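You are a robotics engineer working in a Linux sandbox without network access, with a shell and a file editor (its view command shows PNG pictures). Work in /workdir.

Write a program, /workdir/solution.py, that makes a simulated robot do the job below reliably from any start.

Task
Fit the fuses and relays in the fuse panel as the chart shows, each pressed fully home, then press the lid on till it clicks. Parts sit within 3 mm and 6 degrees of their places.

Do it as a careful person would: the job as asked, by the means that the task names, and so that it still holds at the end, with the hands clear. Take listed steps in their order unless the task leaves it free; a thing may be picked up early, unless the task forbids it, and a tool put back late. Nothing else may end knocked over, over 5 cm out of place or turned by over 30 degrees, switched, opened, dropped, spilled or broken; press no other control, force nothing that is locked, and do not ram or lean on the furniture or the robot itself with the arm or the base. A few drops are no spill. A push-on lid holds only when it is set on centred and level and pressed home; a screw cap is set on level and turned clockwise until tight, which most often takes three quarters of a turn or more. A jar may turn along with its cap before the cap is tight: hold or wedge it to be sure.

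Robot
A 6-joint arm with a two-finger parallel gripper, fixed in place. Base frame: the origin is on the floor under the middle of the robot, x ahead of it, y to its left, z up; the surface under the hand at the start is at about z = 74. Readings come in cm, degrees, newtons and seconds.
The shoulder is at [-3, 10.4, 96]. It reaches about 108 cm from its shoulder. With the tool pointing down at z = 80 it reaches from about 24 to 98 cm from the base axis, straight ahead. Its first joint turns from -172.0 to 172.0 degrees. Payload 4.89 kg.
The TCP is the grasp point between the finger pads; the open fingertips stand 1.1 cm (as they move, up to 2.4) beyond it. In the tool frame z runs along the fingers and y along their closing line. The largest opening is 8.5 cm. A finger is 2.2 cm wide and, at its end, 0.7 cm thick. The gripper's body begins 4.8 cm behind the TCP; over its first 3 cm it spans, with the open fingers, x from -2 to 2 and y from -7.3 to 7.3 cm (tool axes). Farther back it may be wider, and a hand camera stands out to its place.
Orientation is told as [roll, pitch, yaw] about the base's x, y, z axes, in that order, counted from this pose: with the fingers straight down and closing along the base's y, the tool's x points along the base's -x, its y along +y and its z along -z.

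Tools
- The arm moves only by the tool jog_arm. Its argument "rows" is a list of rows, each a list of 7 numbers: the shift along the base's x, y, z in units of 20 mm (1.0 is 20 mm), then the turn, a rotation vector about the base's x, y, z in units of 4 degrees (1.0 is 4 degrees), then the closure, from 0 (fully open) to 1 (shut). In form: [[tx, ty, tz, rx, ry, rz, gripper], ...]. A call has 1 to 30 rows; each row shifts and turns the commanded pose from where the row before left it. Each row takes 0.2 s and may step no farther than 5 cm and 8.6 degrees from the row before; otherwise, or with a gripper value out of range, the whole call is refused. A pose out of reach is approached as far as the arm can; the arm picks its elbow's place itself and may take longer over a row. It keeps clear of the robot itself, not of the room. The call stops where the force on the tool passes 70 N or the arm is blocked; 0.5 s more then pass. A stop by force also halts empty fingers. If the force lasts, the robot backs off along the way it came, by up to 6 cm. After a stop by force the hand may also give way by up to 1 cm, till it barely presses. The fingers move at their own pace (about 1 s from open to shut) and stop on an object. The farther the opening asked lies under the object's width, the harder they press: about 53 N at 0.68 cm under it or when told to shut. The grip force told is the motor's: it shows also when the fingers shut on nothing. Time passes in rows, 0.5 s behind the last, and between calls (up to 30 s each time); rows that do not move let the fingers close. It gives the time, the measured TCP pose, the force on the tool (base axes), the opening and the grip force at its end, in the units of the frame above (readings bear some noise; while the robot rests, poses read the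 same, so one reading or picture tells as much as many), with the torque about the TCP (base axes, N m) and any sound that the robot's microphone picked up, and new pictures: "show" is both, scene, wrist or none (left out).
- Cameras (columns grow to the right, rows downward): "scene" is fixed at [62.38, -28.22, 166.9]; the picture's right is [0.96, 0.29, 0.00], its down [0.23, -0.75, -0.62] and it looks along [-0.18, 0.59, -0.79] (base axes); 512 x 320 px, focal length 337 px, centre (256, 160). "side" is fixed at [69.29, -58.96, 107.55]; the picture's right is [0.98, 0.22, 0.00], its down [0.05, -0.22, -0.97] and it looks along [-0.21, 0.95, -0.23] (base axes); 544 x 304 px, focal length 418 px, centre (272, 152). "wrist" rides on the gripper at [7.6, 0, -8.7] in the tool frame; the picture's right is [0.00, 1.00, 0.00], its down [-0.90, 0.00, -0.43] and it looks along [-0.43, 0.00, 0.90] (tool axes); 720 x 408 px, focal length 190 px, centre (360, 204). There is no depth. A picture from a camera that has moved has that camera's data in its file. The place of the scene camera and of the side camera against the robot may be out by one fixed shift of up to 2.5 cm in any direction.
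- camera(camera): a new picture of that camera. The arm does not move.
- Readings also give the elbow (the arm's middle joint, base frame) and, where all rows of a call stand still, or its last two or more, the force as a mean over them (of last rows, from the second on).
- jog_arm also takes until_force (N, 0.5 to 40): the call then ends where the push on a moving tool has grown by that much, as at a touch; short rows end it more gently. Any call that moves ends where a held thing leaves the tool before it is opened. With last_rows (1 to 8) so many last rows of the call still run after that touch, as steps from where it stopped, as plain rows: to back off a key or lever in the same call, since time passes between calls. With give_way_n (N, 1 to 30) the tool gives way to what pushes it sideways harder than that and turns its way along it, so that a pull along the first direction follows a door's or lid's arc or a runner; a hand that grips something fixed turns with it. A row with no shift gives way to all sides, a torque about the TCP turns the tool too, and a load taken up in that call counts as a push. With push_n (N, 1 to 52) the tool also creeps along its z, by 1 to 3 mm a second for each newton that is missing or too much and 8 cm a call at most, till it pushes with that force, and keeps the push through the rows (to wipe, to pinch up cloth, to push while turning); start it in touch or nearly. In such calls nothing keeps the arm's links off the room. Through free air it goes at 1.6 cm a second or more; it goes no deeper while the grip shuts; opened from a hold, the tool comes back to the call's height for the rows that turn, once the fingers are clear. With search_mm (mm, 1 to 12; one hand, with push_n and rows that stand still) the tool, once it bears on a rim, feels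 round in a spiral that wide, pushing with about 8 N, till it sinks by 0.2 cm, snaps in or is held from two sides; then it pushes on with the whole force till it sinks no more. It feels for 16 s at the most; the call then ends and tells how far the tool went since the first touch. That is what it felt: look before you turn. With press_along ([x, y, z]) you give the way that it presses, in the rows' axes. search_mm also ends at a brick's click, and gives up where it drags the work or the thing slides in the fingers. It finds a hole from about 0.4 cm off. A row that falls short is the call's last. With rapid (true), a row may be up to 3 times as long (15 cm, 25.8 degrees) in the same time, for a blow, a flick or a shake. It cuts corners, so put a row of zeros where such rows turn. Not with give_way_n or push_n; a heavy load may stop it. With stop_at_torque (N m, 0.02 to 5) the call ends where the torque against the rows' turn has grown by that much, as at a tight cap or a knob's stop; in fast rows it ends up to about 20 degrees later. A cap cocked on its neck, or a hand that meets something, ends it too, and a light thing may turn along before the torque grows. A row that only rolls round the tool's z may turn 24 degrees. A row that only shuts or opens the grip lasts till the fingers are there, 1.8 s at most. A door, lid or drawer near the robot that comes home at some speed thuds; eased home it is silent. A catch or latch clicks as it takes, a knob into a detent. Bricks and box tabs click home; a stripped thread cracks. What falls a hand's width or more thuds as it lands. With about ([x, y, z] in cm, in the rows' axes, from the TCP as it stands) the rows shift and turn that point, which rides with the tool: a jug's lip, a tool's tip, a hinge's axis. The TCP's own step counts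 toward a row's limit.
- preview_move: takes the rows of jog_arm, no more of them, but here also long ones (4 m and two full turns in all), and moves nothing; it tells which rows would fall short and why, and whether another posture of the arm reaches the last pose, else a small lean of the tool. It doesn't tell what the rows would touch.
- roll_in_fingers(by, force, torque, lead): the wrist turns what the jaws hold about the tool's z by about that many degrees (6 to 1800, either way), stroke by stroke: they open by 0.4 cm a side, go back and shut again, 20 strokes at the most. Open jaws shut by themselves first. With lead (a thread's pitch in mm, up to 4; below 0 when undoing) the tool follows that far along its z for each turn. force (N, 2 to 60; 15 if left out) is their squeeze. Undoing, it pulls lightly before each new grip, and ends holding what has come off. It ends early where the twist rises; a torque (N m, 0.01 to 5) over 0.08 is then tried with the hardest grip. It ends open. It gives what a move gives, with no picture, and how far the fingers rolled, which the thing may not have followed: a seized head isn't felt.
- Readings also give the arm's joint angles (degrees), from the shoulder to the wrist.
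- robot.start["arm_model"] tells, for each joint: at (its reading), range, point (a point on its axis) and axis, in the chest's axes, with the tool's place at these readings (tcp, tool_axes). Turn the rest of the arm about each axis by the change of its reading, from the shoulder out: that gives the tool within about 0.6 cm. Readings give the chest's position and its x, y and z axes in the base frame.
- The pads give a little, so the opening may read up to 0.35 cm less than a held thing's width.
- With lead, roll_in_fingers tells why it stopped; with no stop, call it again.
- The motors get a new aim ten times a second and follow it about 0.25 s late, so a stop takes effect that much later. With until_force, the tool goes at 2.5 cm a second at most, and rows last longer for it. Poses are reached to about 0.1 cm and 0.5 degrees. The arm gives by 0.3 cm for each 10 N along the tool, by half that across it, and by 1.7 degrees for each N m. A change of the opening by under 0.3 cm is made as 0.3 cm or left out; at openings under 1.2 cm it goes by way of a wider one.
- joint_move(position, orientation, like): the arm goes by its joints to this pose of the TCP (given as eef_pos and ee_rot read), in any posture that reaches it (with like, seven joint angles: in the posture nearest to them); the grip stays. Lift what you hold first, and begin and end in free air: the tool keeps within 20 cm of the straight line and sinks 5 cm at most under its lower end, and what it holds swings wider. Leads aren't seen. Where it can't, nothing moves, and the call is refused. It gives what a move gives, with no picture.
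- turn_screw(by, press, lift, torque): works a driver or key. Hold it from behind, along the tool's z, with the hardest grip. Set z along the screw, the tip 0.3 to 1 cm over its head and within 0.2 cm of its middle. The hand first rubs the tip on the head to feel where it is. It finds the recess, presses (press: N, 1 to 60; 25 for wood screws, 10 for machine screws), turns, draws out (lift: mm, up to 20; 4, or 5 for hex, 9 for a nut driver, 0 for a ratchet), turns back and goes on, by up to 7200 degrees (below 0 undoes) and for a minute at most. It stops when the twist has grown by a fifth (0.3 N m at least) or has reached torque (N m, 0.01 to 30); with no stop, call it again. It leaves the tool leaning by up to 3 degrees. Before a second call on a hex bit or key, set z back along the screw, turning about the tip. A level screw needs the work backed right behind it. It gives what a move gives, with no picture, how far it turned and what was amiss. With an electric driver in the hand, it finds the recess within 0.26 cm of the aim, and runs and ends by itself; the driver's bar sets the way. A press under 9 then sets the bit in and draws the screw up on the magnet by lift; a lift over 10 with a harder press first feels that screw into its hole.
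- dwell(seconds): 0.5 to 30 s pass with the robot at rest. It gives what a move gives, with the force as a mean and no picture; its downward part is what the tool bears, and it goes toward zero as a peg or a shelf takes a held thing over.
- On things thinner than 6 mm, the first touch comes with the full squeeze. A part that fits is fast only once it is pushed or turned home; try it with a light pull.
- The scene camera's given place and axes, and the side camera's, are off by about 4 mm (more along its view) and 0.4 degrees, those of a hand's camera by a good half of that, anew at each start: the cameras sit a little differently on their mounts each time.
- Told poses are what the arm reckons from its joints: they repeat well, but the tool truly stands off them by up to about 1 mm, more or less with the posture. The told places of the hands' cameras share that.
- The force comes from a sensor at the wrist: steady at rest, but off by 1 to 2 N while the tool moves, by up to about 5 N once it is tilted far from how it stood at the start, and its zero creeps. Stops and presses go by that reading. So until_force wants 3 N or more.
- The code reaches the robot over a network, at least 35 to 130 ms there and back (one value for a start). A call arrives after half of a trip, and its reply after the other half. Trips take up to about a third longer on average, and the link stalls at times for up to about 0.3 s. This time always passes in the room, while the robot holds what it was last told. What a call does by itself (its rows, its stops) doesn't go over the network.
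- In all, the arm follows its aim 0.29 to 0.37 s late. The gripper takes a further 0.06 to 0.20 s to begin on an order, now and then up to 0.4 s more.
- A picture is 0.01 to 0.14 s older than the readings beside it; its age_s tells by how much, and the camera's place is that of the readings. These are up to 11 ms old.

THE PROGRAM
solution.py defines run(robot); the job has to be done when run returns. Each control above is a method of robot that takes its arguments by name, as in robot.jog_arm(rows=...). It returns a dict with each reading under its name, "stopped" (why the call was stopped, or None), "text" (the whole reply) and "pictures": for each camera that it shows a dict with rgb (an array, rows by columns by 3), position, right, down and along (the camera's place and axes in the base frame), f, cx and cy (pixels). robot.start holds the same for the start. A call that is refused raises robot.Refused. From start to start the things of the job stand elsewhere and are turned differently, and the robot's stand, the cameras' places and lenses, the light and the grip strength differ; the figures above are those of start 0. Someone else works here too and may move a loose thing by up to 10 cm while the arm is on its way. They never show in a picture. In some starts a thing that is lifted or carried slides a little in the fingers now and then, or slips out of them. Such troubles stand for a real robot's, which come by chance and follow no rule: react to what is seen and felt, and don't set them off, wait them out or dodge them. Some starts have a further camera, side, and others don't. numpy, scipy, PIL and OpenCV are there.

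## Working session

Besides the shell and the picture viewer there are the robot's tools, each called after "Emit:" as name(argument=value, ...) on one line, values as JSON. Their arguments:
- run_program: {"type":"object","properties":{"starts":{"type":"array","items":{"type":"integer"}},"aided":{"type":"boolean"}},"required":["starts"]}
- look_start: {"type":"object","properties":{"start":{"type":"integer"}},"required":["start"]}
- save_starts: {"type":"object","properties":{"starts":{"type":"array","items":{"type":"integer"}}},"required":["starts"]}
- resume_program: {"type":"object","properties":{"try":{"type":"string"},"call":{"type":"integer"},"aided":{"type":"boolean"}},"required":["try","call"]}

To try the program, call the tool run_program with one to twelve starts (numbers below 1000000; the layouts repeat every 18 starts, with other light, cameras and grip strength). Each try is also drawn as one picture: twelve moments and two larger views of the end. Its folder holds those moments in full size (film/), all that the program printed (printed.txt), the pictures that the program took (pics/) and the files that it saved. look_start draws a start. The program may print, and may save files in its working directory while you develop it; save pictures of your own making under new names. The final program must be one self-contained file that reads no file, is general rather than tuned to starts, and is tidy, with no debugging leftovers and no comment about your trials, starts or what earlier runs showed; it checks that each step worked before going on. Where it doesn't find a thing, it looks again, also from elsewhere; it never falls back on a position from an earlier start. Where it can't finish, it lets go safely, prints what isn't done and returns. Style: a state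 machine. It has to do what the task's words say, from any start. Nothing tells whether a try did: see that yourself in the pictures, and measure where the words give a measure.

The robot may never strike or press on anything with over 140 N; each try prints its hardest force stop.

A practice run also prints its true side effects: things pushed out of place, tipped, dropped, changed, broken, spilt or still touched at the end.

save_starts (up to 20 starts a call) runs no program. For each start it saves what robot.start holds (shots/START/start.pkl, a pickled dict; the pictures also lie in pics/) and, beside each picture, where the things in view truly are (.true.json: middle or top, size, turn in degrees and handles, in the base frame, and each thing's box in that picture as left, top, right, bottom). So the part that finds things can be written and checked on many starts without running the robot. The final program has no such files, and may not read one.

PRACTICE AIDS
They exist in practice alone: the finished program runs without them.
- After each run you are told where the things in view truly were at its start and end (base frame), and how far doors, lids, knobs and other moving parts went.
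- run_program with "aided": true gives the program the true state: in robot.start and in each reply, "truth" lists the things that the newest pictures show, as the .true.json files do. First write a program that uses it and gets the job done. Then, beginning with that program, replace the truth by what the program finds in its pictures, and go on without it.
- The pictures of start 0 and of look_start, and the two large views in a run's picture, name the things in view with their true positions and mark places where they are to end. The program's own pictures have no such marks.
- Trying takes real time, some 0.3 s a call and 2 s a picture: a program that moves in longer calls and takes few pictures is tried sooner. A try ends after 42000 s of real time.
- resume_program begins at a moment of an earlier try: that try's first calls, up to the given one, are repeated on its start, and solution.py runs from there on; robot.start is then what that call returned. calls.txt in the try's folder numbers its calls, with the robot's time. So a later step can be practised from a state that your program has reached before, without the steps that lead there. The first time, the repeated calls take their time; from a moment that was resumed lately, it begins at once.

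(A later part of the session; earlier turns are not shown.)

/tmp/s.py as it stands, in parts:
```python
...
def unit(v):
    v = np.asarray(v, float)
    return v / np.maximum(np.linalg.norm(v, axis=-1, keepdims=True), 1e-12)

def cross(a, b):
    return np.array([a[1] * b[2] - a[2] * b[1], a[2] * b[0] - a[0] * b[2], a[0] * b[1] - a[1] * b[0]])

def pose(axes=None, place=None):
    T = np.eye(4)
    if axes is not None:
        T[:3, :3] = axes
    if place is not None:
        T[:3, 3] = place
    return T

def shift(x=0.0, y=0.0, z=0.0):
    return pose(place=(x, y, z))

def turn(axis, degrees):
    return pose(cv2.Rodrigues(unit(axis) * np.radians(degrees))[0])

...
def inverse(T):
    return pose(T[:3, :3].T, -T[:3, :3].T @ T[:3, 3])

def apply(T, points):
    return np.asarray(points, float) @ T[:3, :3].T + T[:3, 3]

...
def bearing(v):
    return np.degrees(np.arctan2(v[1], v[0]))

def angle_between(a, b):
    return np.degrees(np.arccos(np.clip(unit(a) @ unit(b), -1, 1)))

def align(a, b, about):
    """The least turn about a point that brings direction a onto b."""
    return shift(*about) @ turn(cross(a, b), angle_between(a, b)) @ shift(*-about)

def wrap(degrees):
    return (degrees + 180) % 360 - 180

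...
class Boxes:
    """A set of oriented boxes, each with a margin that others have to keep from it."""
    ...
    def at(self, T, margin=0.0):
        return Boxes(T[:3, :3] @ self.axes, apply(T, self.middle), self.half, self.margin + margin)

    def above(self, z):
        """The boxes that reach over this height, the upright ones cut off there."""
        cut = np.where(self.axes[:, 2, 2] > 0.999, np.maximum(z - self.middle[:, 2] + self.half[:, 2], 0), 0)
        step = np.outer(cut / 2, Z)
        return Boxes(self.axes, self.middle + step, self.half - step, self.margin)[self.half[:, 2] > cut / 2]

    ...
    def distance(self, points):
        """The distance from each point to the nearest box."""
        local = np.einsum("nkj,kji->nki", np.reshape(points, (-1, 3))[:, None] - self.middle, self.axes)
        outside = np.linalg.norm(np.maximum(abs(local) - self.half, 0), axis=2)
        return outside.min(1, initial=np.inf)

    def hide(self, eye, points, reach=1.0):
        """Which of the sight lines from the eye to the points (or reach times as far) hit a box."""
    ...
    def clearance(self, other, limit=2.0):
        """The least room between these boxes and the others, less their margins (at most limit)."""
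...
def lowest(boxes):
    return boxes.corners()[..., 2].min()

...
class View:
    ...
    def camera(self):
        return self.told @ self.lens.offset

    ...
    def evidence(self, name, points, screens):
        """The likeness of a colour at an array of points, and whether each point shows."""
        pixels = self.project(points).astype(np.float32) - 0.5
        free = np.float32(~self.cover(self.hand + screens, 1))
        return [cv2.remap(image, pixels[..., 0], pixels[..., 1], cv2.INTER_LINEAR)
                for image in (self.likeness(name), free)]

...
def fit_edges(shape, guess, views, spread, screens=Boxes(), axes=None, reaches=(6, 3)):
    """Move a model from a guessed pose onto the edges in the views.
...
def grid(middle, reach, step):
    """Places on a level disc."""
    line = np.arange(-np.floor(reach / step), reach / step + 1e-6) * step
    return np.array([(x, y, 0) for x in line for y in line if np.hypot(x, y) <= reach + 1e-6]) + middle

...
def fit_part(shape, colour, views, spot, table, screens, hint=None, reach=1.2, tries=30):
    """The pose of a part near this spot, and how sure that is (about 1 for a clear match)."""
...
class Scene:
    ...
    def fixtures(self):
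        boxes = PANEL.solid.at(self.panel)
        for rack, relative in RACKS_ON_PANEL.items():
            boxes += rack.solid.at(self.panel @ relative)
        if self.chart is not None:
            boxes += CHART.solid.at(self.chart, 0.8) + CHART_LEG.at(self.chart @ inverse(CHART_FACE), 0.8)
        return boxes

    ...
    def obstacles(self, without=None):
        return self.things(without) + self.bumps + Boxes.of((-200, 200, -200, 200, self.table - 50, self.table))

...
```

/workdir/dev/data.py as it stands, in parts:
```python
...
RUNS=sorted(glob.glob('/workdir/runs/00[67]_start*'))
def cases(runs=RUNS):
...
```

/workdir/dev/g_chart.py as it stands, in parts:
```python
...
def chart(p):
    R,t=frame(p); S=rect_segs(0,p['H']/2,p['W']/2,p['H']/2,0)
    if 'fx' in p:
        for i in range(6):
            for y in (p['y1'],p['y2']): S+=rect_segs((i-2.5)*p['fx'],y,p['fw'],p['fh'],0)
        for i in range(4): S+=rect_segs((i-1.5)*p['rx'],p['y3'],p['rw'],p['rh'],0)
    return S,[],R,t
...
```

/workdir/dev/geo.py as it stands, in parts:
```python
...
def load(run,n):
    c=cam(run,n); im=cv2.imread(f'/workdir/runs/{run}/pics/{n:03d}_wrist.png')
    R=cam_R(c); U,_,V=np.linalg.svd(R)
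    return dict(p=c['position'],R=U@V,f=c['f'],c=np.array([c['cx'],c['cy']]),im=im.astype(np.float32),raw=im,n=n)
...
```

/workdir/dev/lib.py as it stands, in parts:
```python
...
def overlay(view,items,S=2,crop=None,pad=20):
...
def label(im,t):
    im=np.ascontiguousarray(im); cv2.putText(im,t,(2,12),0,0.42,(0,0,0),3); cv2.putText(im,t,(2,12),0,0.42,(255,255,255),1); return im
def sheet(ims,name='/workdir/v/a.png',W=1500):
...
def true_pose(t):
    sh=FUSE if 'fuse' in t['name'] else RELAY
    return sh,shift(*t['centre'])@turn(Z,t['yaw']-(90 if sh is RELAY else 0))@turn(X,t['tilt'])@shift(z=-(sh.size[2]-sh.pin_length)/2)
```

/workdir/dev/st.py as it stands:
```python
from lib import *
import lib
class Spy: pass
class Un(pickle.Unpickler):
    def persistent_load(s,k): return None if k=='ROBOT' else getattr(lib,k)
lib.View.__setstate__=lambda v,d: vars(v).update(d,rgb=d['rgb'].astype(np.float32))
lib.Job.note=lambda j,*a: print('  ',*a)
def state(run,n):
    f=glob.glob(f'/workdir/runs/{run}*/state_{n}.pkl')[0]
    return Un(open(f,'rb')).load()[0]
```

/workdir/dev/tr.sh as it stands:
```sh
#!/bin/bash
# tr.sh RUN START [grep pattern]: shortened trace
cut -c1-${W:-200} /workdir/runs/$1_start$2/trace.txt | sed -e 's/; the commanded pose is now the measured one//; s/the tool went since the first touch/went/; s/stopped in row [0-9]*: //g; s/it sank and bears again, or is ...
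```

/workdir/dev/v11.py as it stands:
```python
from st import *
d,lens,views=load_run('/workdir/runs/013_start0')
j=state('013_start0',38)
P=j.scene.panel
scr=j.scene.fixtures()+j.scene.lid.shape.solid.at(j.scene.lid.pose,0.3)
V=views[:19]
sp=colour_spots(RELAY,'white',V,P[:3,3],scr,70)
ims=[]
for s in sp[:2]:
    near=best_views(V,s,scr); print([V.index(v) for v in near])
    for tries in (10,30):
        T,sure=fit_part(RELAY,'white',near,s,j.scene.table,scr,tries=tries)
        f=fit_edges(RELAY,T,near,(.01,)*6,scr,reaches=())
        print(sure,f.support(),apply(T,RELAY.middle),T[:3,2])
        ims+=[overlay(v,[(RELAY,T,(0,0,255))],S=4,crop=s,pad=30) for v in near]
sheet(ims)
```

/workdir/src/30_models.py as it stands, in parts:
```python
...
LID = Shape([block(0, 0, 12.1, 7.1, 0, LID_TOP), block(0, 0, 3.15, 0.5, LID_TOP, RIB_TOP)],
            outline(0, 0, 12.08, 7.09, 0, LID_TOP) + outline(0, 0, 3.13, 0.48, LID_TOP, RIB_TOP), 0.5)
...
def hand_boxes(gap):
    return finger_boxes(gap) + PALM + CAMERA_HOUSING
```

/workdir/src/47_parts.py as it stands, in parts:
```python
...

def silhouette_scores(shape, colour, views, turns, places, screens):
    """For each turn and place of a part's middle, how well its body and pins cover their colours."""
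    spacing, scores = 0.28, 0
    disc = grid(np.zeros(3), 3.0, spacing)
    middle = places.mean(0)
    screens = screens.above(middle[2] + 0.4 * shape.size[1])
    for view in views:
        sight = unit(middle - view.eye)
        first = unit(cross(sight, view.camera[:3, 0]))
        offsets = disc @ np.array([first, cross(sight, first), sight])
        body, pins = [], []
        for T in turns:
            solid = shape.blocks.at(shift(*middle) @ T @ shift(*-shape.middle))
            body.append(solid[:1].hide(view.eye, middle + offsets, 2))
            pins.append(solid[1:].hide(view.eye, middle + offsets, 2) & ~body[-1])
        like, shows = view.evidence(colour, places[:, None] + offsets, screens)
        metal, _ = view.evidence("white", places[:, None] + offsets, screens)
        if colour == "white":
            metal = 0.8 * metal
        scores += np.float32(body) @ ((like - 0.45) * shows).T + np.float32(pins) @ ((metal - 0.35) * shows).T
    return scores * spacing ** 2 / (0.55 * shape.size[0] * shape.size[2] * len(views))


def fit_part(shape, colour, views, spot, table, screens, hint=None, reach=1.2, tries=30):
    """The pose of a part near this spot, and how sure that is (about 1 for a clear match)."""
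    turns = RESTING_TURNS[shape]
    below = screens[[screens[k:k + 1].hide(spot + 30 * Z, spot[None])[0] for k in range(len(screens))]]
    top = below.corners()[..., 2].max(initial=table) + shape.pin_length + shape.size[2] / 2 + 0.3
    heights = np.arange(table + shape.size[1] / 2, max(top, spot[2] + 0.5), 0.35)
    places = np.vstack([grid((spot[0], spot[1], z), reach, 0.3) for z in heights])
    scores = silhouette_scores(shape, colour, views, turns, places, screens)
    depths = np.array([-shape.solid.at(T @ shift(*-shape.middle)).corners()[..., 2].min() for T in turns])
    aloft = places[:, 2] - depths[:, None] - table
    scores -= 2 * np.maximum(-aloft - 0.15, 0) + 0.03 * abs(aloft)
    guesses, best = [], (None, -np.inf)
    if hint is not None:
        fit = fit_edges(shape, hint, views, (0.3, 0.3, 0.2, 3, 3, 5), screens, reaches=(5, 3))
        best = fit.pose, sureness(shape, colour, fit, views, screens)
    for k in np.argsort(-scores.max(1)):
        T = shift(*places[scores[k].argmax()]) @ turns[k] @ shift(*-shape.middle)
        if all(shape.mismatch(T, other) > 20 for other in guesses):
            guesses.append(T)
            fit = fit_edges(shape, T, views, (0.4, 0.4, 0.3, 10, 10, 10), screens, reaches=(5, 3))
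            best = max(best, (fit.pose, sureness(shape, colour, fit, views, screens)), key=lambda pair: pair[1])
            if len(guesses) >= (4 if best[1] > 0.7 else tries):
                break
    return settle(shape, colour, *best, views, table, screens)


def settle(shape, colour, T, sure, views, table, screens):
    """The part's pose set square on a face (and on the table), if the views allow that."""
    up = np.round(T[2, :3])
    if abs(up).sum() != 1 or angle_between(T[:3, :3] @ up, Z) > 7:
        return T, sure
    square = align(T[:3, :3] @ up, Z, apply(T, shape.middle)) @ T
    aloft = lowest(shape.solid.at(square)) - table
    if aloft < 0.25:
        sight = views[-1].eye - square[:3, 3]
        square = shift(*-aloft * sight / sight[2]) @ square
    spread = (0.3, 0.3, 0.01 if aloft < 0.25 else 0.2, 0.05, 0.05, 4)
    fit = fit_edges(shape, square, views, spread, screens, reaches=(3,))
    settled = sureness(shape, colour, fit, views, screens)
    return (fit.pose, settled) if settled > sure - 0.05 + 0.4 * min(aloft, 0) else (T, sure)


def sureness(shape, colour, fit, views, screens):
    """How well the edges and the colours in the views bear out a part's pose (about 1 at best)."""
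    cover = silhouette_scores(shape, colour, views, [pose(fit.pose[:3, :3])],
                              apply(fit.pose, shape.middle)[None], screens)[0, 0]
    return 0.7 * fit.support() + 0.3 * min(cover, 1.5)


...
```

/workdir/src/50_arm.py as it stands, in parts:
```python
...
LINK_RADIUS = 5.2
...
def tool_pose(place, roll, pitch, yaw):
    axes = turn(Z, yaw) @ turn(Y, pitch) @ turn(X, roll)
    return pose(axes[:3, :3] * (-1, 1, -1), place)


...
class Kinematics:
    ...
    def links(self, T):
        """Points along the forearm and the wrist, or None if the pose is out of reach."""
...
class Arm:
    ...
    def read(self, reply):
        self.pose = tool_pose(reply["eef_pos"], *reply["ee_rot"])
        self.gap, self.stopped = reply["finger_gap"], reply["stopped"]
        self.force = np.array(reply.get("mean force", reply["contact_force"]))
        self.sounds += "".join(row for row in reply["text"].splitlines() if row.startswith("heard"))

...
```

View /workdir/v/a.png

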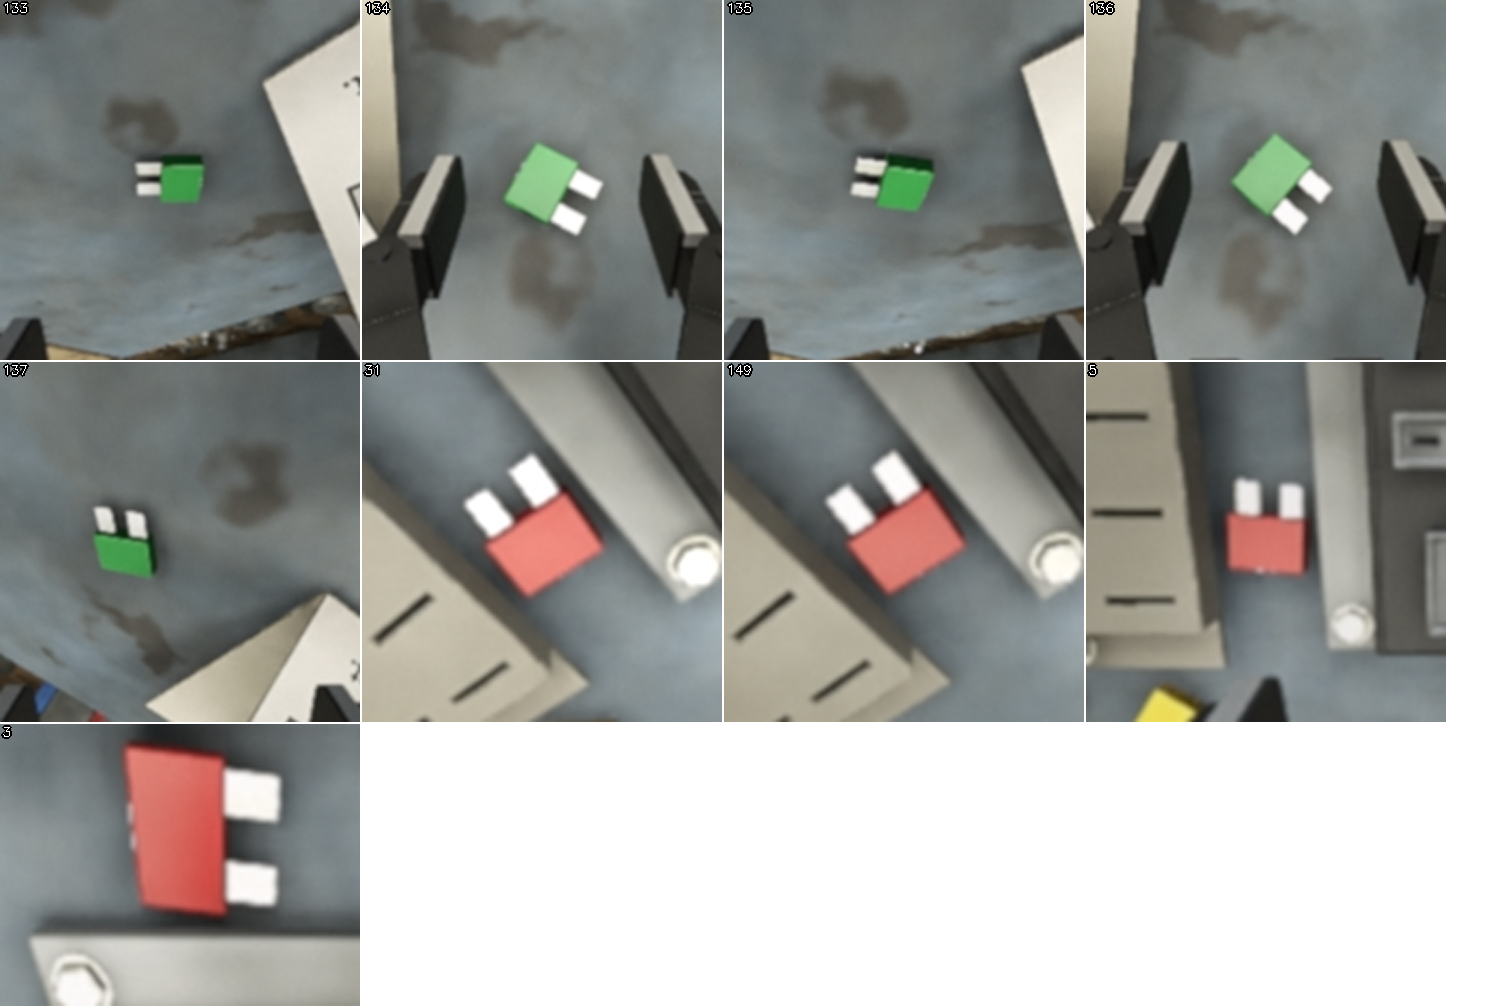

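```bash
cd /workdir/dev && cat > v13.py <<'E'
from st import *
j=state('013_start8',586); arm,scene=j.arm,j.scene
P=scene.panel
c=apply(P,(34.2,18.67,.43))
part=min(scene.parts,key=lambda p:np.linalg.norm(p.middle-c)); print(part.name,part.middle,part.pose[:3,2], 'chart',apply(inverse(P),scene.chart[:3,3]),bearing(scene.chart[:3,0])-bearing(P[:3,0]), bearing(P[:3,0]))
print('chart corners',apply(scene.chart,[(-21,0,0),(21,0,0),(21,30,0)]))
obs=scene.obstacles(part)
for az in range(-90,91,15):
    row=[]
    for sl in (20,30,40,45,50,55,60,65):
        T=tool_pose(part.middle+0.7*Z,0,-sl,az)@shift(z=-2.3)
        out=[]
        for flip in (0,180):
            T2=T@turn(Z,flip)
            L=arm.kinematics.links(T2)
            out.append('  --' if L is None else f'{min(obs.distance(L).min()-LINK_RADIUS,9):4.1f}/{hand_boxes(4.1).at(T2).clearance(obs):4.1f}')
        row.append(out[0].rjust(10))
    print(az,' '.join(row))
E
python3 v13.py
```

```text
green fuse [107.97  25.17  74.45] [-0.01  1.    0.  ] chart [ 6.91 17.3   0.43] -2.456736235949471 -44.89332683323615
chart corners [[ 73.55  58.85  74.45]
 [102.    27.95  74.45]
 [113.01  38.09 100.45]]
-90         --         --         --         --         --         --         --         --
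-75         --         --         --         --         --         --         --         --
-60         --         --         --         --         --         --         --         --
-45         --         --         --         --         --         --         --         --
-30         --         --         --         --         --         --         --         --
-15         --         --         --   1.6/-4.2  -1.0/-4.4  -3.3/-4.6  -4.6/-4.8  -5.2/-5.0
0         --         --   3.9/-2.9   1.5/-2.7  -0.3/-2.5  -1.5/-2.5  -3.1/-2.7  -5.2/-3.0
15         --         --   5.7/-1.3   3.9/-1.4   1.4/-1.4  -1.1/-2.4  -3.5/-2.2  -4.6/-3.0
30         --         --   6.8/-0.4   4.4/-0.3   2.0/-1.2  -0.4/-2.4  -2.4/-2.2  -4.5/-3.0
45         --         --         --   5.6/ 0.4   3.3/ 0.4   1.1/-0.7  -0.9/-1.8  -3.5/-3.0
60         --         --         --         --         --         --         --         --
75         --         --         --         --         --         --         --         --
90         --         --         --         --         --         --         --         --
```

```bash
cd /workdir/dev && cat t_plan.py data.py; grep -h -A1 "grasp lay" ../runs/01[23]*/trace.txt | grep -v '^--' | paste - - | awk '{ok=($0 ~ /choose/)?"MISS":"ok"; print $3, $4, $6, ok}' | sort | uniq -c; python3 - <<'E'
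import json
d=json.load(open('/workdir/shots/8/pics/000_scene.true.json')) if __import__('os').path.exists('/workdir/shots/8/pics/000_scene.true.json') else None
print(str(d)[:900])
E
ls /workdir/shots/8 /workdir/shots/8/pics
```

```text
from data import *
import collections
class FakeRobot:
    def __init__(s,st): s.start=st
def scenes():
    try: return pickle.load(open('scenes.pkl','rb'))
    except Exception: pass
    out=[]
    for name,sc,V,P in cases():
        scr=sc.fixtures()+LID.solid.at(sc.lid); parts=[]
        for th,vs in P:
            sh,T0=true_pose(th); col=th['name'].split()[0]; spot=np.array(th['centre']); spot[2]=sc.table+0.7*sh.size[1]
            parts.append((sh is FUSE,col,fit_part(sh,col,vs,spot,sc.table,scr)[0]))
        out.append((name,sc.panel,sc.chart,sc.lid,parts))
    pickle.dump(out,open('scenes.pkl','wb')); return out
def make(rec):
    name,panel,chart,lid,parts=rec
    sc=Scene(); sc.panel,sc.chart,sc.lid=panel,chart,lid; sc.table=panel[2,3]; sc.parts=[Part(FUSE if f else RELAY,c,T) for f,c,T in parts]
    return name,sc,Arm(FakeRobot(pickle.load(open(f'/workdir/shots/{name}/start.pkl','rb'))))
if __name__=='__main__':
  cnt=collections.Counter()
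  for rec in scenes():
    name,sc,arm=make(rec); t=time.time(); out=[]
    for p in sc.parts:
        ax=(0,1)
        g=next(grasps(p,arm,sc,ax,suits_standing(p.shape)),None); k='B'
        if g is None: g=next(grasps(p,arm,sc,ax,lambda t:0),None); k='C'
        if g is None: g=next(grasps(p,arm,sc,(2,),lambda t:0),None); k='L'
        if g is None: g=next(grasps(p,arm,sc,(0,1,2),lambda t:0,(-15,15,-28,28)),None); k='S'
        if g is None: k='-'
        cnt[k]+=1
        out.append(p.colour[:3]+':'+k+('' if g is None else '%.1f'%g.merit)+(str(apply(inverse(sc.panel),p.middle)[:2].round()) if k in 'LS-' else ''))
    print(name,'%.0fs'%(time.time()-t),' '.join(out))
  print(cnt)
from lib import *
RUNS=sorted(glob.glob('/workdir/runs/00[67]_start*'))
def cases(runs=RUNS):
    for r in runs:
        d,lens,V=load_run(r); sc=Scene(); res=d['res']; sc.panel,sc.chart,sc.lid=res['panel'],res['chart'],res['lid']; sc.table=sc.panel[2,3]
        seen={}
        for v in V:
            for th in v.truth or []: seen[th['name'],tuple(th['centre'])]=th
        things=sorted(seen.values(), key=lambda th: apply(inverse(sc.panel), th['centre'])[0])
        C=[v for v in V if v.tag.startswith('close')]
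        yield r.split('start')[1],sc,V,[(th,C[2*k:2*k+2]) for k,th in enumerate(things)]
      1 0 3.42 20.0 ok
      2 0 3.67 0.0 ok
      3 0 4.0 0.0 ok
      1 0 4.0 0.01 ok
      1 0 4.0 19.52 ok
      1 0 4.0 20.0 ok
      1 0 4.0 30.0 ok
     31 0 4.12 0.0 ok
      1 0 4.12 1.83 ok
      4 0 4.12 10.0 ok
      1 0 4.12 10.04 ok
      1 0 4.12 10.09 ok
      1 0 4.12 10.63 ok
      1 0 4.12 11.47 ok
      1 0 4.12 14.27 ok
      1 0 4.12 15.95 ok
      1 0 4.12 5.06 ok
      1 0 5.29 0.0 MISS
      5 2 4.63 0.0 ok
      1 2 4.63 0.94 ok
      1 2 4.63 2.41 ok
      1 2 4.63 20.0 ok
      1 2 4.63 4.3 ok
      1 2 5.8 50.0 MISS
      1 2 6.24 50.0 MISS
{'time_s': 0.0, 'things': [{'name': 'black relay', 'centre': [81.5, 39.5, 75.4], 'size': [2.8, 2.8, 3.8], 'yaw': -80.0, 'tilt': 90, 'foot_top_z': [74.0, 76.8], 'box': [227, 134, 241, 148]}, {'name': 'brown relay', 'centre': [59.9, 26.5, 75.4], 'size': [2.8, 2.8, 3.8], 'yaw': -35.0, 'tilt': 90, 'foot_top_z': [74.0, 76.8], 'box': [273, 191, 288, 208]}, {'name': 'purple relay', 'centre': [54.0, 42.2, 75.4], 'size': [2.8, 2.8, 3.8], 'yaw': 54.0, 'tilt': 90, 'foot_top_z': [74.0, 76.8], 'box': [213, 210, 230, 227]}, {'name': 'white relay', 'centre': [44.1, 39.7, 75.4], 'size': [2.8, 2.8, 3.8], 'yaw': 51.0, 'tilt': 90, 'foot_top_z': [74.0, 76.8], 'box': [221, 244, 239, 263]}, {'name': 'orange fuse', 'centre': [88.7, 5.5, 74.4], 'size': [2.9, 0.9, 3.4], 'yaw': 17.0, 'tilt': 90, 'foot_top_z': [74.0, 74.9], 'box': [335, 121, 348, 130]}, {'name': 'green fuse', 'centre': [108.1, 24.6, 74.4], 'size':
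/workdir/shots/8:
pics
start.pkl

/workdir/shots/8/pics:
000_scene.json
000_scene.png
000_scene.true.json
000_side.json
000_side.png
000_side.true.json
000_wrist.json
000_wrist.png
000_wrist.true.json
```

```bash
cd /workdir && python3 - <<'E'
import re
p='src/47_parts.py'; s=open(p).read()
old=s[s.index('def silhouette_scores'):s.index('def fit_part')]
new='''def silhouette_scores(shape, colour, views, turns, places, screens):
    """For each turn and place of a part's middle, how well its body and pins cover their colours.

    Of a white body only the faces that look up are sure to stand out.
    """
    spacing, scores = 0.28, 0
    disc = grid(np.zeros(3), 3.0, spacing)
    middle = places.mean(0)
    screens = screens.above(middle[2] + 0.4 * shape.size[1])
    for view in views:
        sight = unit(middle - view.eye)
        first = unit(cross(sight, view.camera[:3, 0]))
        offsets = disc @ np.array([first, cross(sight, first), sight])
        body, clear, pins = [], [], []
        for T in turns:
            solid = shape.blocks.at(shift(*middle) @ T @ shift(*-shape.middle))
            body.append(solid[:1].hide(view.eye, middle + offsets, 2))
            clear.append(upper_faces(solid).hide(view.eye, middle + offsets, 2) if colour == "white" else body[-1])
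            pins.append(solid[1:].hide(view.eye, middle + offsets, 2) & ~body[-1])
        like, shows = view.evidence(colour, places[:, None] + offsets, screens)
        metal, _ = view.evidence("white", places[:, None] + offsets, screens)
        if colour == "white":
            metal = 0.8 * metal
        for area, worth in ((clear, like - 0.45), (np.greater(body, clear), 0.3 * like), (pins, metal - 0.35)):
            scores += np.float32(area) @ (worth * shows).T
    return scores * spacing ** 2 / (0.55 * shape.size[0] * shape.size[2] * len(views))


def upper_faces(boxes):
    """The faces of the first box that look up, as thin boxes."""
    axes, middle, half = boxes.axes[0], boxes.middle[0], boxes.half[0]
    ups = [k for k in range(3) if abs(axes[2, k]) > 0.55]
    return Boxes([axes] * len(ups), [middle + np.sign(axes[2, k]) * half[k] * axes[:, k] for k in ups],
                 [half * (np.arange(3) != k) for k in ups])


'''
s=s.replace(old,new)
old=s[s.index('def settle'):s.index('def sureness')]
new='''def settle(shape, colour, T, sure, views, table, screens):
    """The part's pose set square on a face (and on the table, unless it is propped), if the views allow that."""
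    axis, solid = np.argmax(abs(T[2, :3])), shape.solid.at(T)
    propped, sunk = solid.clearance(screens) < 0.35, max(0, table - lowest(solid))
    square = align(T[:3, axis] * np.sign(T[2, axis]), Z, apply(T, shape.middle)) @ T
    aloft = lowest(shape.solid.at(square)) - table
    grounded = aloft < 0.25 or not propped
    if grounded:
        sight = views[-1].eye - square[:3, 3]
        square = shift(*-aloft * sight / sight[2]) @ square
    spread = (0.3, 0.3, 0.01 if grounded else 0.2, 0.05, 0.05, 4)
    fit = fit_edges(shape, square, views, spread, screens, reaches=(5, 3))
    settled = sureness(shape, colour, fit, views, screens)
    return (fit.pose, settled) if settled > sure - 0.4 * sunk - (0.05 if propped else 0.15) else (T, sure - 0.4 * sunk)


'''
s=s.replace(old,new)
open(p,'w').write(s)
E
cd dev; cat t_parts.py t_survey.py; ls -d ../runs/00[67]_start* | wc -l; python3 v11.py
```

```text
from data import *
ims=[];E=[]
for name,sc,V,P in cases():
    scr=sc.fixtures()+LID.solid.at(sc.lid); t=time.time()
    for th,vs in P:
        sh,T0=true_pose(th); col=th['name'].split()[0]
        spot=np.array(th['centre'])+(0.3,-0.3,0); spot[2]=sc.table+0.7*sh.size[1]
        T,s=fit_part(sh,col,vs,spot,sc.table,scr)
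        c=apply(T,(0,0,(sh.size[2]-sh.pin_length)/2)); e=c-th['centre']; tilt=angle_between(T[:3,2],Z)
        dy=wrap(bearing(T[:3,2])-bearing(T0[:3,2]))
        E.append([*e,dy,tilt-th['tilt'],s])
        if abs(e).max()>0.22 or abs(tilt-th["tilt"])>4 or s<0.62:
            print(name,th['name'],e,'dyaw %.0f tilt %.0f/%d s %.2f'%(dy,tilt,th['tilt'],s))
            ims+=[label(overlay(v,[(sh,T,(255,0,255))],3,c,30),f'{name} {col} {s:.2f}') for v in vs]
    print(name,time.time()-t)
E=np.array(E); print(np.median(E,0),np.percentile(abs(E),90,axis=0),E[:,5].min())
if ims: sheet(ims)
from data import *
for name,sc,V,P in cases():
    scr=sc.fixtures()+LID.solid.at(sc.lid); t=time.time(); vs=[v for v in V if not v.tag.startswith('close')]
    out=[]
    for sh in (FUSE,RELAY):
        for col in COLOURS[sh]:
            ths=[th for th,_ in P if th['name'].startswith(col)]
            F=find_parts(sh,col,vs,sc.panel[:3,3],sc.table,scr,len(ths)); s=''
            hit=set()
            for T,sure in F:
                c=apply(T,(0,0,(sh.size[2]-sh.pin_length)/2)); k=int(np.argmin([np.linalg.norm(c-th['centre']) for th,_ in P])); th=P[k][0]; e=np.linalg.norm(c-th['centre'])
                if e<1.5 and th['name'].startswith(col): s+=' %.2f%s'%(sure,'' if e<0.35 else '(e%.1f)'%e)+('D' if k in hit else ''); hit.add(k)
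                elif sure>0.3: s+=' [%.2f %s]'%(sure,th['name'] if e<1.5 else apply(inverse(sc.panel),c).round())
            out.append(col+s+(' MISS' if len(hit)<len(ths) else ''))
    print(name,'%.0fs'%(time.time()-t),' | '.join(out))
8
[11, 18, 12]
0.6769405626035581 0.6340716139835056 [20.61 70.27 75.43] [ 1.   -0.09 -0.  ]
0.6769405626035581 0.6340716139835056 [20.61 70.27 75.43] [ 1.   -0.09 -0.  ]
[3, 8]
0.2514401664900775 0.14253809286092206 [25.09 15.58 75.43] [-0.62  0.79 -0.  ]
0.2514401664900775 0.14253809286092206 [25.09 15.58 75.43] [-0.62  0.79 -0.  ]
```

```bash
cd /workdir/dev && sed -i 's/sc.panel,sc.chart,sc.lid=res\[.panel.\],res\[.chart.\],res\[.lid.\]/sc.panel,sc.chart,sc.lidT=res["panel"],res["chart"],res["lid"]/' data.py && cat > t_parts.py <<'E'
from data import *
from multiprocessing import Pool
def one(r):
  out=[];ims=[];E=[]
  for name,sc,V,P in cases([r]):
    scr=sc.fixtures()+LID.solid.at(sc.lidT)
    for th,vs2 in P:
      for vs in (vs2[:1],vs2[1:],vs2):
        sh,T0=true_pose(th); col=th['name'].split()[0]
        spot=np.array(th['centre'])+(0.3,-0.3,0); spot[2]=sc.table+0.7*sh.size[1]
        T,s=fit_part(sh,col,vs,spot,sc.table,scr)
        c=apply(T,(0,0,(sh.size[2]-sh.pin_length)/2)); e=c-th['centre']; tilt=angle_between(T[:3,2],Z)
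        dy=wrap(bearing(T[:3,2])-bearing(T0[:3,2]))
        E.append([*e,dy,tilt-th['tilt'],s,len(vs)])
        if abs(e).max()>0.25 or abs(tilt-th["tilt"])>4 or s<0.55:
            out.append(f"{name} {len(vs)} {th['name']} {e} "+'dyaw %.0f tilt %.0f/%d s %.2f'%(dy,tilt,th['tilt'],s))
            ims+=[label(overlay(v,[(sh,T,(255,0,255))],3,c,30),f'{name} {col} {s:.2f}') for v in vs]
  return out,ims,E
E=[];ims=[]
cv2.setNumThreads(1)
import multiprocessing as mp
def work(rs,q): q.put([one(r) for r in rs])
q=mp.Queue(); ps=[mp.Process(target=work,args=(RUNS[k::2],q)) for k in (0,1)]; [p.start() for p in ps]
for o,i,e in q.get()+q.get(): print('\n'.join(o)); ims+=i; E+=e
E=np.array(E); print(len(E),np.median(E,0),np.percentile(abs(E),90,axis=0),E[:,5].min())
if ims: sheet(ims)
E
time OMP_NUM_THREADS=1 OPENBLAS_NUM_THREADS=1 python3 t_parts.py
```

```text
0 1 black relay [ 0.49 -1.06  0.52] dyaw -101 tilt 0/90 s 0.54
0 1 brown relay [ 0.   -0.09 -0.26] dyaw -101 tilt 90/91 s 0.65
0 1 brown relay [-0.13 -0.07 -0.26] dyaw -97 tilt 90/91 s 0.64
0 1 orange fuse [-0.14  0.06 -0.21] dyaw -1 tilt 90/95 s 0.80
0 1 green fuse [-0.11  0.09 -0.21] dyaw -3 tilt 90/97 s 0.87
10 1 green fuse [ 0.05 -0.06 -0.27] dyaw 1 tilt 90/90 s 0.90
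10 1 blue fuse [ 0.05 -0.05 -0.14] dyaw 1 tilt 90/81 s 0.84
10 1 blue fuse [-0.04  0.06 -0.14] dyaw -5 tilt 90/81 s 0.90
14 1 black relay [-0.33 -1.03  0.51] dyaw -105 tilt 180/90 s 0.37
14 1 blue fuse [-0.03  0.18 -0.27] dyaw -0 tilt 90/90 s 0.92
4 1 black relay [ 0.09 -0.86  0.06] dyaw -54 tilt 90/90 s 0.38
4 1 yellow fuse [-0.02 -0.14  0.26] dyaw 0 tilt 83/84 s 0.91
8 1 black relay [-0.35 -2.6   0.27] dyaw -19 tilt 90/90 s 0.19
8 2 black relay [-0.04 -0.05  0.03] dyaw 1 tilt 90/90 s 0.55
11 1 white relay [ 0.4   0.25 -0.01] dyaw -72 tilt 90/16 s 0.66
11 1 white relay [0.16 0.45 0.49] dyaw -93 tilt 92/16 s 0.74
11 2 white relay [0.38 0.38 0.16] dyaw -61 tilt 38/16 s 0.74
11 1 yellow fuse [ 0.02  0.09 -0.02] dyaw 4 tilt 90/78 s 0.91
11 1 green fuse [-0.04  0.27 -0.22] dyaw -1 tilt 90/94 s 0.91
2 1 white relay [-0.15 -0.22  0.42] dyaw -96 tilt 125/34 s 0.72
6 1 black relay [-0.29  0.42 -0.09] dyaw 34 tilt 90/90 s 0.39
6 1 black relay [-0.11 -0.94 -0.09] dyaw 2 tilt 90/90 s 0.40
6 1 red fuse [-0.14  0.1  -0.45] dyaw -0 tilt 90/90 s 0.96
6 1 green fuse [ 0.03 -0.08 -0.45] dyaw 4 tilt 90/102 s 0.85
6 1 green fuse [-0.13 -0.02 -0.25] dyaw -0 tilt 100/102 s 0.90
384 [-0.06 -0.03  0.06 -0.04  0.    0.91  1.  ] [0.13 0.12 0.1  1.24 0.62 0.98 2.  ] 0.18942300372590914
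real	0m39.724s
user	1m11.942s
sys	0m1.182s
```

```bash
cd /workdir/dev && cat > v14.py <<'E'
from data import *
ims=[]
for name,sc,V,P in cases([r for r in RUNS if r.endswith(('start11','start2'))]):
    scr=sc.fixtures()+LID.solid.at(sc.lidT)
    for th,vs in P:
        if 'white' not in th['name']: continue
        sh,T0=true_pose(th); spot=np.array(th['centre'])
        T,s=fit_part(sh,'white',vs,spot,sc.table,scr)
        print(name,th,apply(inverse(sc.panel),spot),s,T[:3,2],lowest(sh.solid.at(T))-sc.table)
        for v in vs: ims+=[overlay(v,[],3,spot,55),overlay(v,[(sh,T,(255,0,255))],3,spot,55)]
sheet(ims)
E
python3 v14.py
```

```text
11 {'name': 'white relay', 'centre': [52.7, 39.5, 76.0], 'size': [2.8, 2.8, 3.8], 'yaw': 109.0, 'tilt': 16, 'foot_top_z': [73.7, 78.4]} [-15.05  -5.35   1.96] 0.7137277181219115 [-0.95 -0.27 -0.17] 0.1950389176097218
2 {'name': 'white relay', 'centre': [43.6, 51.9, 76.1], 'size': [2.8, 2.8, 3.8], 'yaw': -9.0, 'tilt': 34, 'foot_top_z': [73.4, 78.8]} [-15.41  -2.96   2.09] 0.8701649897383625 [-0.29  0.46  0.84] -0.00909878479617987
```

View /workdir/v/a.png

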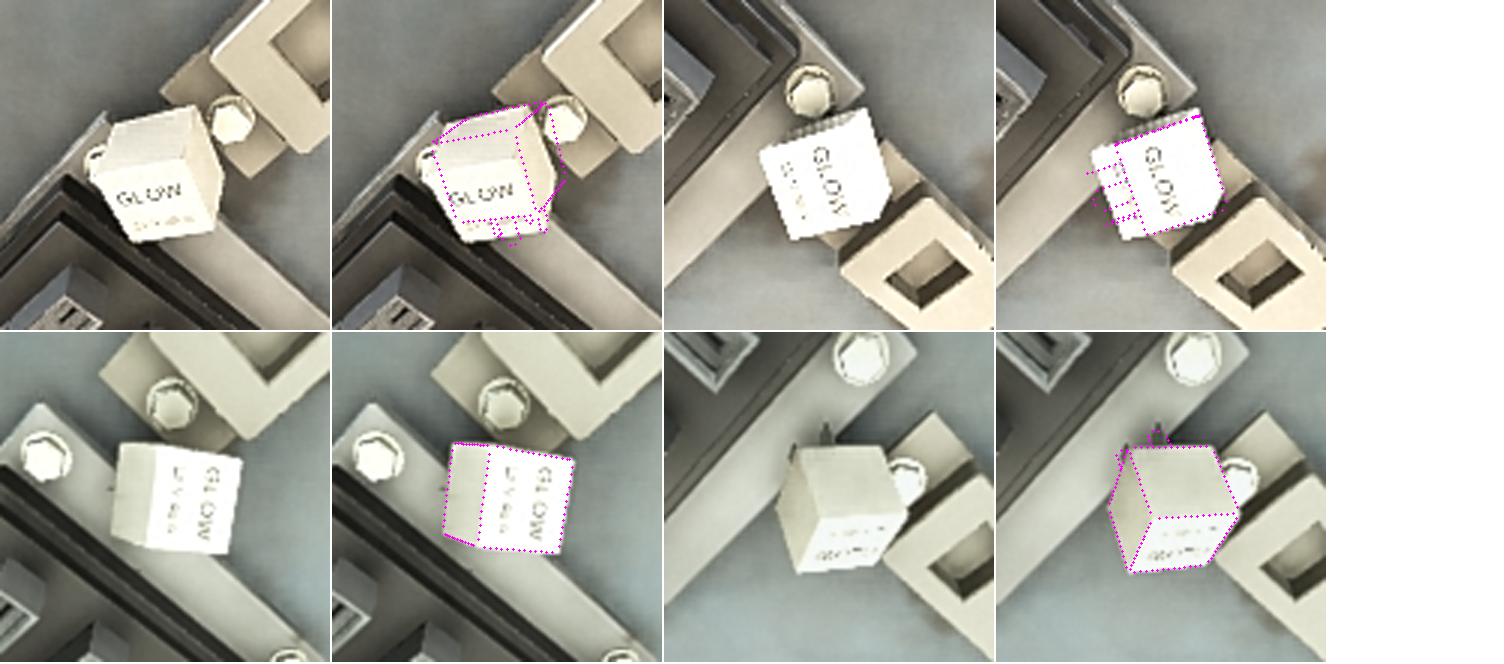

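```bash
cd /workdir && python3 - <<'E'
p='src/47_parts.py'; s=open(p).read()
s=s.replace("(np.greater(body, clear), 0.3 * like)","(np.greater(body, clear), 0.5 * like - 0.03)")
s=s.replace("if len(guesses) >= (4 if best[1] > 0.7 else tries):","if len(guesses) >= (5 if best[1] > 0.82 else tries):")
open(p,'w').write(s)
E
cd dev; python3 v14.py | cut -c150-; python3 v11.py;  time OMP_NUM_THREADS=1 OPENBLAS_NUM_THREADS=1 python3 t_parts.py | grep -v "^[0-9]* 1 .*fuse"
```

```text
5   1.96] 0.9065749862655772 [ 0.21 -0.17  0.96] -0.0888057077453368
  2.09] 0.9112159530877573 [-0.29  0.46  0.84] -0.00909878479617987
[11, 18, 12]
0.671589429232244 0.6340241931801704 [20.61 70.27 75.43] [ 1.   -0.09 -0.  ]
0.671589429232244 0.6340241931801704 [20.61 70.27 75.43] [ 1.   -0.09 -0.  ]
[3, 8]
0.29882893744754063 0.14008152516453906 [26.46 17.18 76.48] [-0.  0.  1.]
0.4565779401791288 0.31822974561543094 [25.72 16.08 76.67] [0.82 0.4  0.42]
0 1 white relay [-0.19 -0.08  0.52] dyaw -175 tilt 0/90 s 0.65
0 1 black relay [ 0.49 -1.06  0.52] dyaw -101 tilt 0/90 s 0.54
0 1 brown relay [ 0.   -0.09 -0.26] dyaw -101 tilt 90/91 s 0.65
0 1 brown relay [-0.13 -0.07 -0.26] dyaw -97 tilt 90/91 s 0.64
14 1 black relay [-0.33 -1.03  0.51] dyaw -105 tilt 180/90 s 0.37
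14 1 white relay [ 0.4  -0.59  0.5 ] dyaw -20 tilt 0/90 s 0.70
4 1 black relay [ 0.09 -0.86  0.06] dyaw -54 tilt 90/90 s 0.38
8 1 black relay [-0.35 -2.6   0.27] dyaw -19 tilt 90/90 s 0.19
8 2 black relay [-0.04 -0.05  0.03] dyaw 1 tilt 90/90 s 0.55
11 1 white relay [ 0.31 -0.6   0.18] dyaw -178 tilt 66/16 s 0.85
2 1 white relay [-0.15 -0.05 -0.04] dyaw -71 tilt 26/34 s 0.79
6 1 black relay [-0.29  0.42 -0.09] dyaw 34 tilt 90/90 s 0.39
6 1 black relay [-0.11 -0.94 -0.09] dyaw 2 tilt 90/90 s 0.40
384 [-0.06 -0.04  0.06 -0.04  0.    0.91  1.  ] [0.13 0.12 0.1  1.23 0.62 0.98 2.  ] 0.18942300372590914
real	0m49.610s
user	1m29.633s
sys	0m1.054s
```

```bash
cd /workdir && python3 - <<'E'
import re,glob,collections,numpy as np
S=collections.defaultdict(list)
for f in glob.glob('runs/01[23]_start*/trace.txt'):
    name=''
    for l in open(f):
        m=re.match(r'\d+ pic \d+ t \S+ (\w+) (\w+ \w+)',l)
        if m: name=m[2]; st=m[1]
        w=l.split()
        if w and w[0]=='refit':
            S[name,st].append(float(w[2]))
            if float(w[2])<0.6 or float(w[3])<0.45: print(f[5:15],st,name,' '.join(w[1:]))
for k,v in sorted(S.items()): print(k,len(v),np.percentile(v,[0,10,50]).round(2))
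E
```

```text
012_start2 take red fuse 2 0.47 -0.11 [ 12.13 -12.54 0.58] [0.91 0.14 0.38]
012_start2 inspect red fuse 1 -0.09 -0.09 [ 11.15 -13.41 1.45] [-0.23 -0.97 -0. ]
012_start2 inspect red fuse 2 -0.16 -0.14 [ 11.19 -13.08 1.45] [-1. -0.06 0. ]
013_start8 take black relay 2 0.54 0.36 [ 4.78 10.38 1.39] [-0.82 0.57 0. ]
013_start8 take white relay 2 0.54 0.33 [-21.34 -16.78 1.4 ] [ 0.12 -0.99 0. ]
013_start8 take white relay 2 0.38 0.07 [-21.49 -16.43 2.36] [-0.01 -0.36 0.93]
013_start8 inspect white relay 1 -0.29 -0.29 [-22.2 -17.59 1.76] [ 0.97 0.25 -0. ]
013_start8 inspect white relay 2 -0.32 -0.35 [-22.21 -17.56 2.47] [ 0.19 -0.31 0.93]
013_start8 inspect green fuse 1 0.4 0.4 [35.8 19.4 2.28] [-0.35 0.88 -0.33]
013_start8 inspect green fuse 2 0.36 0.39 [36.13 19.49 2.07] [-0.56 0.82 -0.09]
013_start8 take white relay 2 0.58 0.45 [-16.46 -19.15 1.4 ] [ 0.13 -0.99 0. ]
013_start2 take black relay 2 0.34 -0.37 [-9.48 13.74 1.41] [-0.2 -0.98 -0. ]
013_start2 inspect black relay 1 -0.17 -0.17 [-9.56 15.42 2.77] [ 0. -0. 1.]
013_start2 inspect black relay 2 -0.3 -0.32 [-8.58 14.9 2.58] [ 0.14 -0.56 0.82]
013_start5 inspect green fuse 1 0.52 0.52 [ 5.32 -3.56 2.58] [-0.9 -0.44 -0. ]
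013_start5 inspect green fuse 2 0.39 0.32 [ 5.02 -4.29 2.39] [-0.14 -0.99 -0.03]
013_start5 take white relay 2 0.58 0.42 [ 31.94 -23.07 1.37] [-0.84 -0.55 -0. ]
013_start1 take black relay 2 0.35 -0.33 [-16.01 9.8 1.41] [-0.77 -0.64 -0. ]
013_start1 inspect black relay 1 -0.09 -0.09 [-14.52 9.92 2.56] [ 0.15 -0.31 0.94]
013_start1 inspect black relay 2 -0.19 -0.29 [-14.59 10.31 2.45] [-0.84 -0.55 -0. ]
013_start1 take white relay 2 0.59 0.51 [-18.25 -18.04 1.37] [ 1. -0.03 0. ]
013_start1 take white relay 3 0.53 0.46 [-18.23 -18.05 1.36] [ 1. -0.03 0. ]
013_start1 take white relay 2 0.58 0.42 [-18.25 -18.06 1.37] [ 1. -0. 0.]
013_start0 inspect white relay 1 0.1 0.1 [ -1.45 -37.98 2.95] [-0.45 0.82 -0.37]
013_start0 inspect white relay 2 0.1 0.08 [ -2.59 -38.58 2.88] [ 0.04 0.99 -0.16]
('black relay', 'inspect') 27 [-0.3  -0.12  0.78]
('black relay', 'take') 23 [0.34 0.57 0.78]
('blue fuse', 'inspect') 35 [0.61 0.66 0.85]
('blue fuse', 'take') 35 [0.61 0.64 0.73]
('brown relay', 'inspect') 14 [0.73 0.78 0.86]
('brown relay', 'take') 14 [0.66 0.75 0.84]
('green fuse', 'inspect') 60 [0.36 0.64 0.79]
('green fuse', 'take') 52 [0.61 0.64 0.78]
('orange fuse', 'inspect') 34 [0.77 0.79 0.94]
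('orange fuse', 'take') 35 [0.76 0.77 0.84]
('purple relay', 'inspect') 19 [0.64 0.72 0.81]
('purple relay', 'take') 19 [0.65 0.69 0.76]
('red fuse', 'inspect') 49 [-0.16  0.72  0.93]
('red fuse', 'take') 41 [0.47 0.69 0.85]
('white relay', 'inspect') 19 [-0.32  0.02  0.81]
('white relay', 'take') 16 [0.38 0.54 0.73]
('yellow fuse', 'inspect') 56 [0.72 0.76 0.91]
('yellow fuse', 'take') 57 [0.67 0.74 0.85]
```

```bash
cd /workdir && python3 - <<'E'
import json,glob
for k in (8,):
    T={}
    for f in glob.glob(f'shots/{k}/pics/*.true.json'):
        for t in json.load(open(f))['things']: T[t['name'],tuple(t.get('centre',()))]=t
    for t in T.values():
        if 'fuse' not in t['name'] or 'panel' in t['name'] or 'rack' in t['name']: print({a:b for a,b in t.items() if a!='box'})
for k in range(18):
    T={}
    for f in glob.glob(f'shots/{k}/pics/*.true.json'):
        for t in json.load(open(f))['things']: T[t['name'],tuple(t.get('centre',()))]=t
    print(k,sum(n.endswith(('fuse','relay')) for n,_ in T),sorted({n for n,_ in T if not n.endswith(('fuse','relay'))}))
E
```

```text
{'name': 'black relay', 'centre': [81.5, 39.5, 75.4], 'size': [2.8, 2.8, 3.8], 'yaw': -80.0, 'tilt': 90, 'foot_top_z': [74.0, 76.8]}
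{'name': 'brown relay', 'centre': [59.9, 26.5, 75.4], 'size': [2.8, 2.8, 3.8], 'yaw': -35.0, 'tilt': 90, 'foot_top_z': [74.0, 76.8]}
{'name': 'purple relay', 'centre': [54.0, 42.2, 75.4], 'size': [2.8, 2.8, 3.8], 'yaw': 54.0, 'tilt': 90, 'foot_top_z': [74.0, 76.8]}
{'name': 'white relay', 'centre': [44.1, 39.7, 75.4], 'size': [2.8, 2.8, 3.8], 'yaw': 51.0, 'tilt': 90, 'foot_top_z': [74.0, 76.8]}
0 16 []
1 16 []
2 16 []
3 16 []
4 16 []
5 16 []
6 16 []
7 16 []
8 16 []
9 16 []
10 16 []
11 16 []
12 16 []
13 16 []
14 16 []
15 16 []
16 16 []
17 16 []
```

```bash
cd /workdir/dev && python3 - <<'E'
from lib import *
for r in ('013_start1','013_start2','013_start3','013_start5'):
    d=pickle.load(open(f'/workdir/runs/{r}/log.pkl','rb')); seen=set()
    for e in d['log']:
        for t in e['truth'] or []:
            if not t['name'].endswith(('fuse','relay')):
                s=str({a:b for a,b in t.items() if a!='box'})
                if s not in seen and r=='013_start1': print(r,e['pic'],e['tag'],s)
                seen.add(s)
E
for k in 1 2; do W=250 ./tr.sh 013 $k | tail -17; done
```

```text
 seated black relay 0.67 0.05
734 pic 161 t 1734.7 find_lid purple relay set 0 mv 2
 lid refit 0.91
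738 pic 163 t 1745.3 take_lid black lid set 0 mv 0
 lid hover 0.9 0.93 [0.01 -0. -0.01] 1 0 0.37
744 pic 164 t 1756.9 set_lid black lid set 0 mv 1
 hold [-0.2 0.06 0.02] [-0.22 -0.19 0.16] 0.83 1.19
 mark 748
 call 750 touch [2.9 -2.6 -0.2]
 touch [0.19 0.02 0.43] 
 call 751 went: [0.17, -0.21, -0.05] [-0.32 0.47 5.64]
 sought [0.21 -0.02 0.33] [-0.32 0.47 5.64] 
 call 752 heard: snap | touch [-3.1 -1.1 2.1]
 pushed [0.15 0.03 0.16] [-3.1 -1.1 2.1] heard: snap
754 pic 165 t 1797.7 check_lid black lid set 0 mv 1
 lid check 0.8 [0.03 -0.1 0.32] 0.72 True
758 pic 167 t 1807.2 finish black lid set 0 mv 1
 seated white relay 0.73 0.05
748 pic 164 t 1789.0 find_lid orange fuse set 0 mv 3
 lid refit 0.87
752 pic 166 t 1799.7 take_lid black lid set 0 mv 0
 lid hover 0.87 0.93 [0.01 0.01 -0.01] 1 0 0.28
758 pic 167 t 1811.6 set_lid black lid set 0 mv 1
 hold [-0.09 -0.02 0.08] [-0.34 0.03 -0.06] 0.82 1.21
 mark 761
 call 763 touch [-1.5 -1.9 -1.2]
 touch [-0.06 0.03 0.3 ] 
 call 764 went: [0.01, -0.13, -0.01] [-0.52 -0.92 5.72]
 sought [0.03 0.06 0.23] [-0.52 -0.92 5.72] 
 call 765 heard: snap | touch [-0.9 -1. 1.5]
 pushed [-0.03 0.06 0.12] [-0.9 -1. 1.5] heard: snap
767 pic 168 t 1849.8 check_lid black lid set 0 mv 1
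 lid check 0.79 [0.02 -0.1 0.29] 0.71 True
771 pic 170 t 1858.9 finish black lid set 0 mv 1
```

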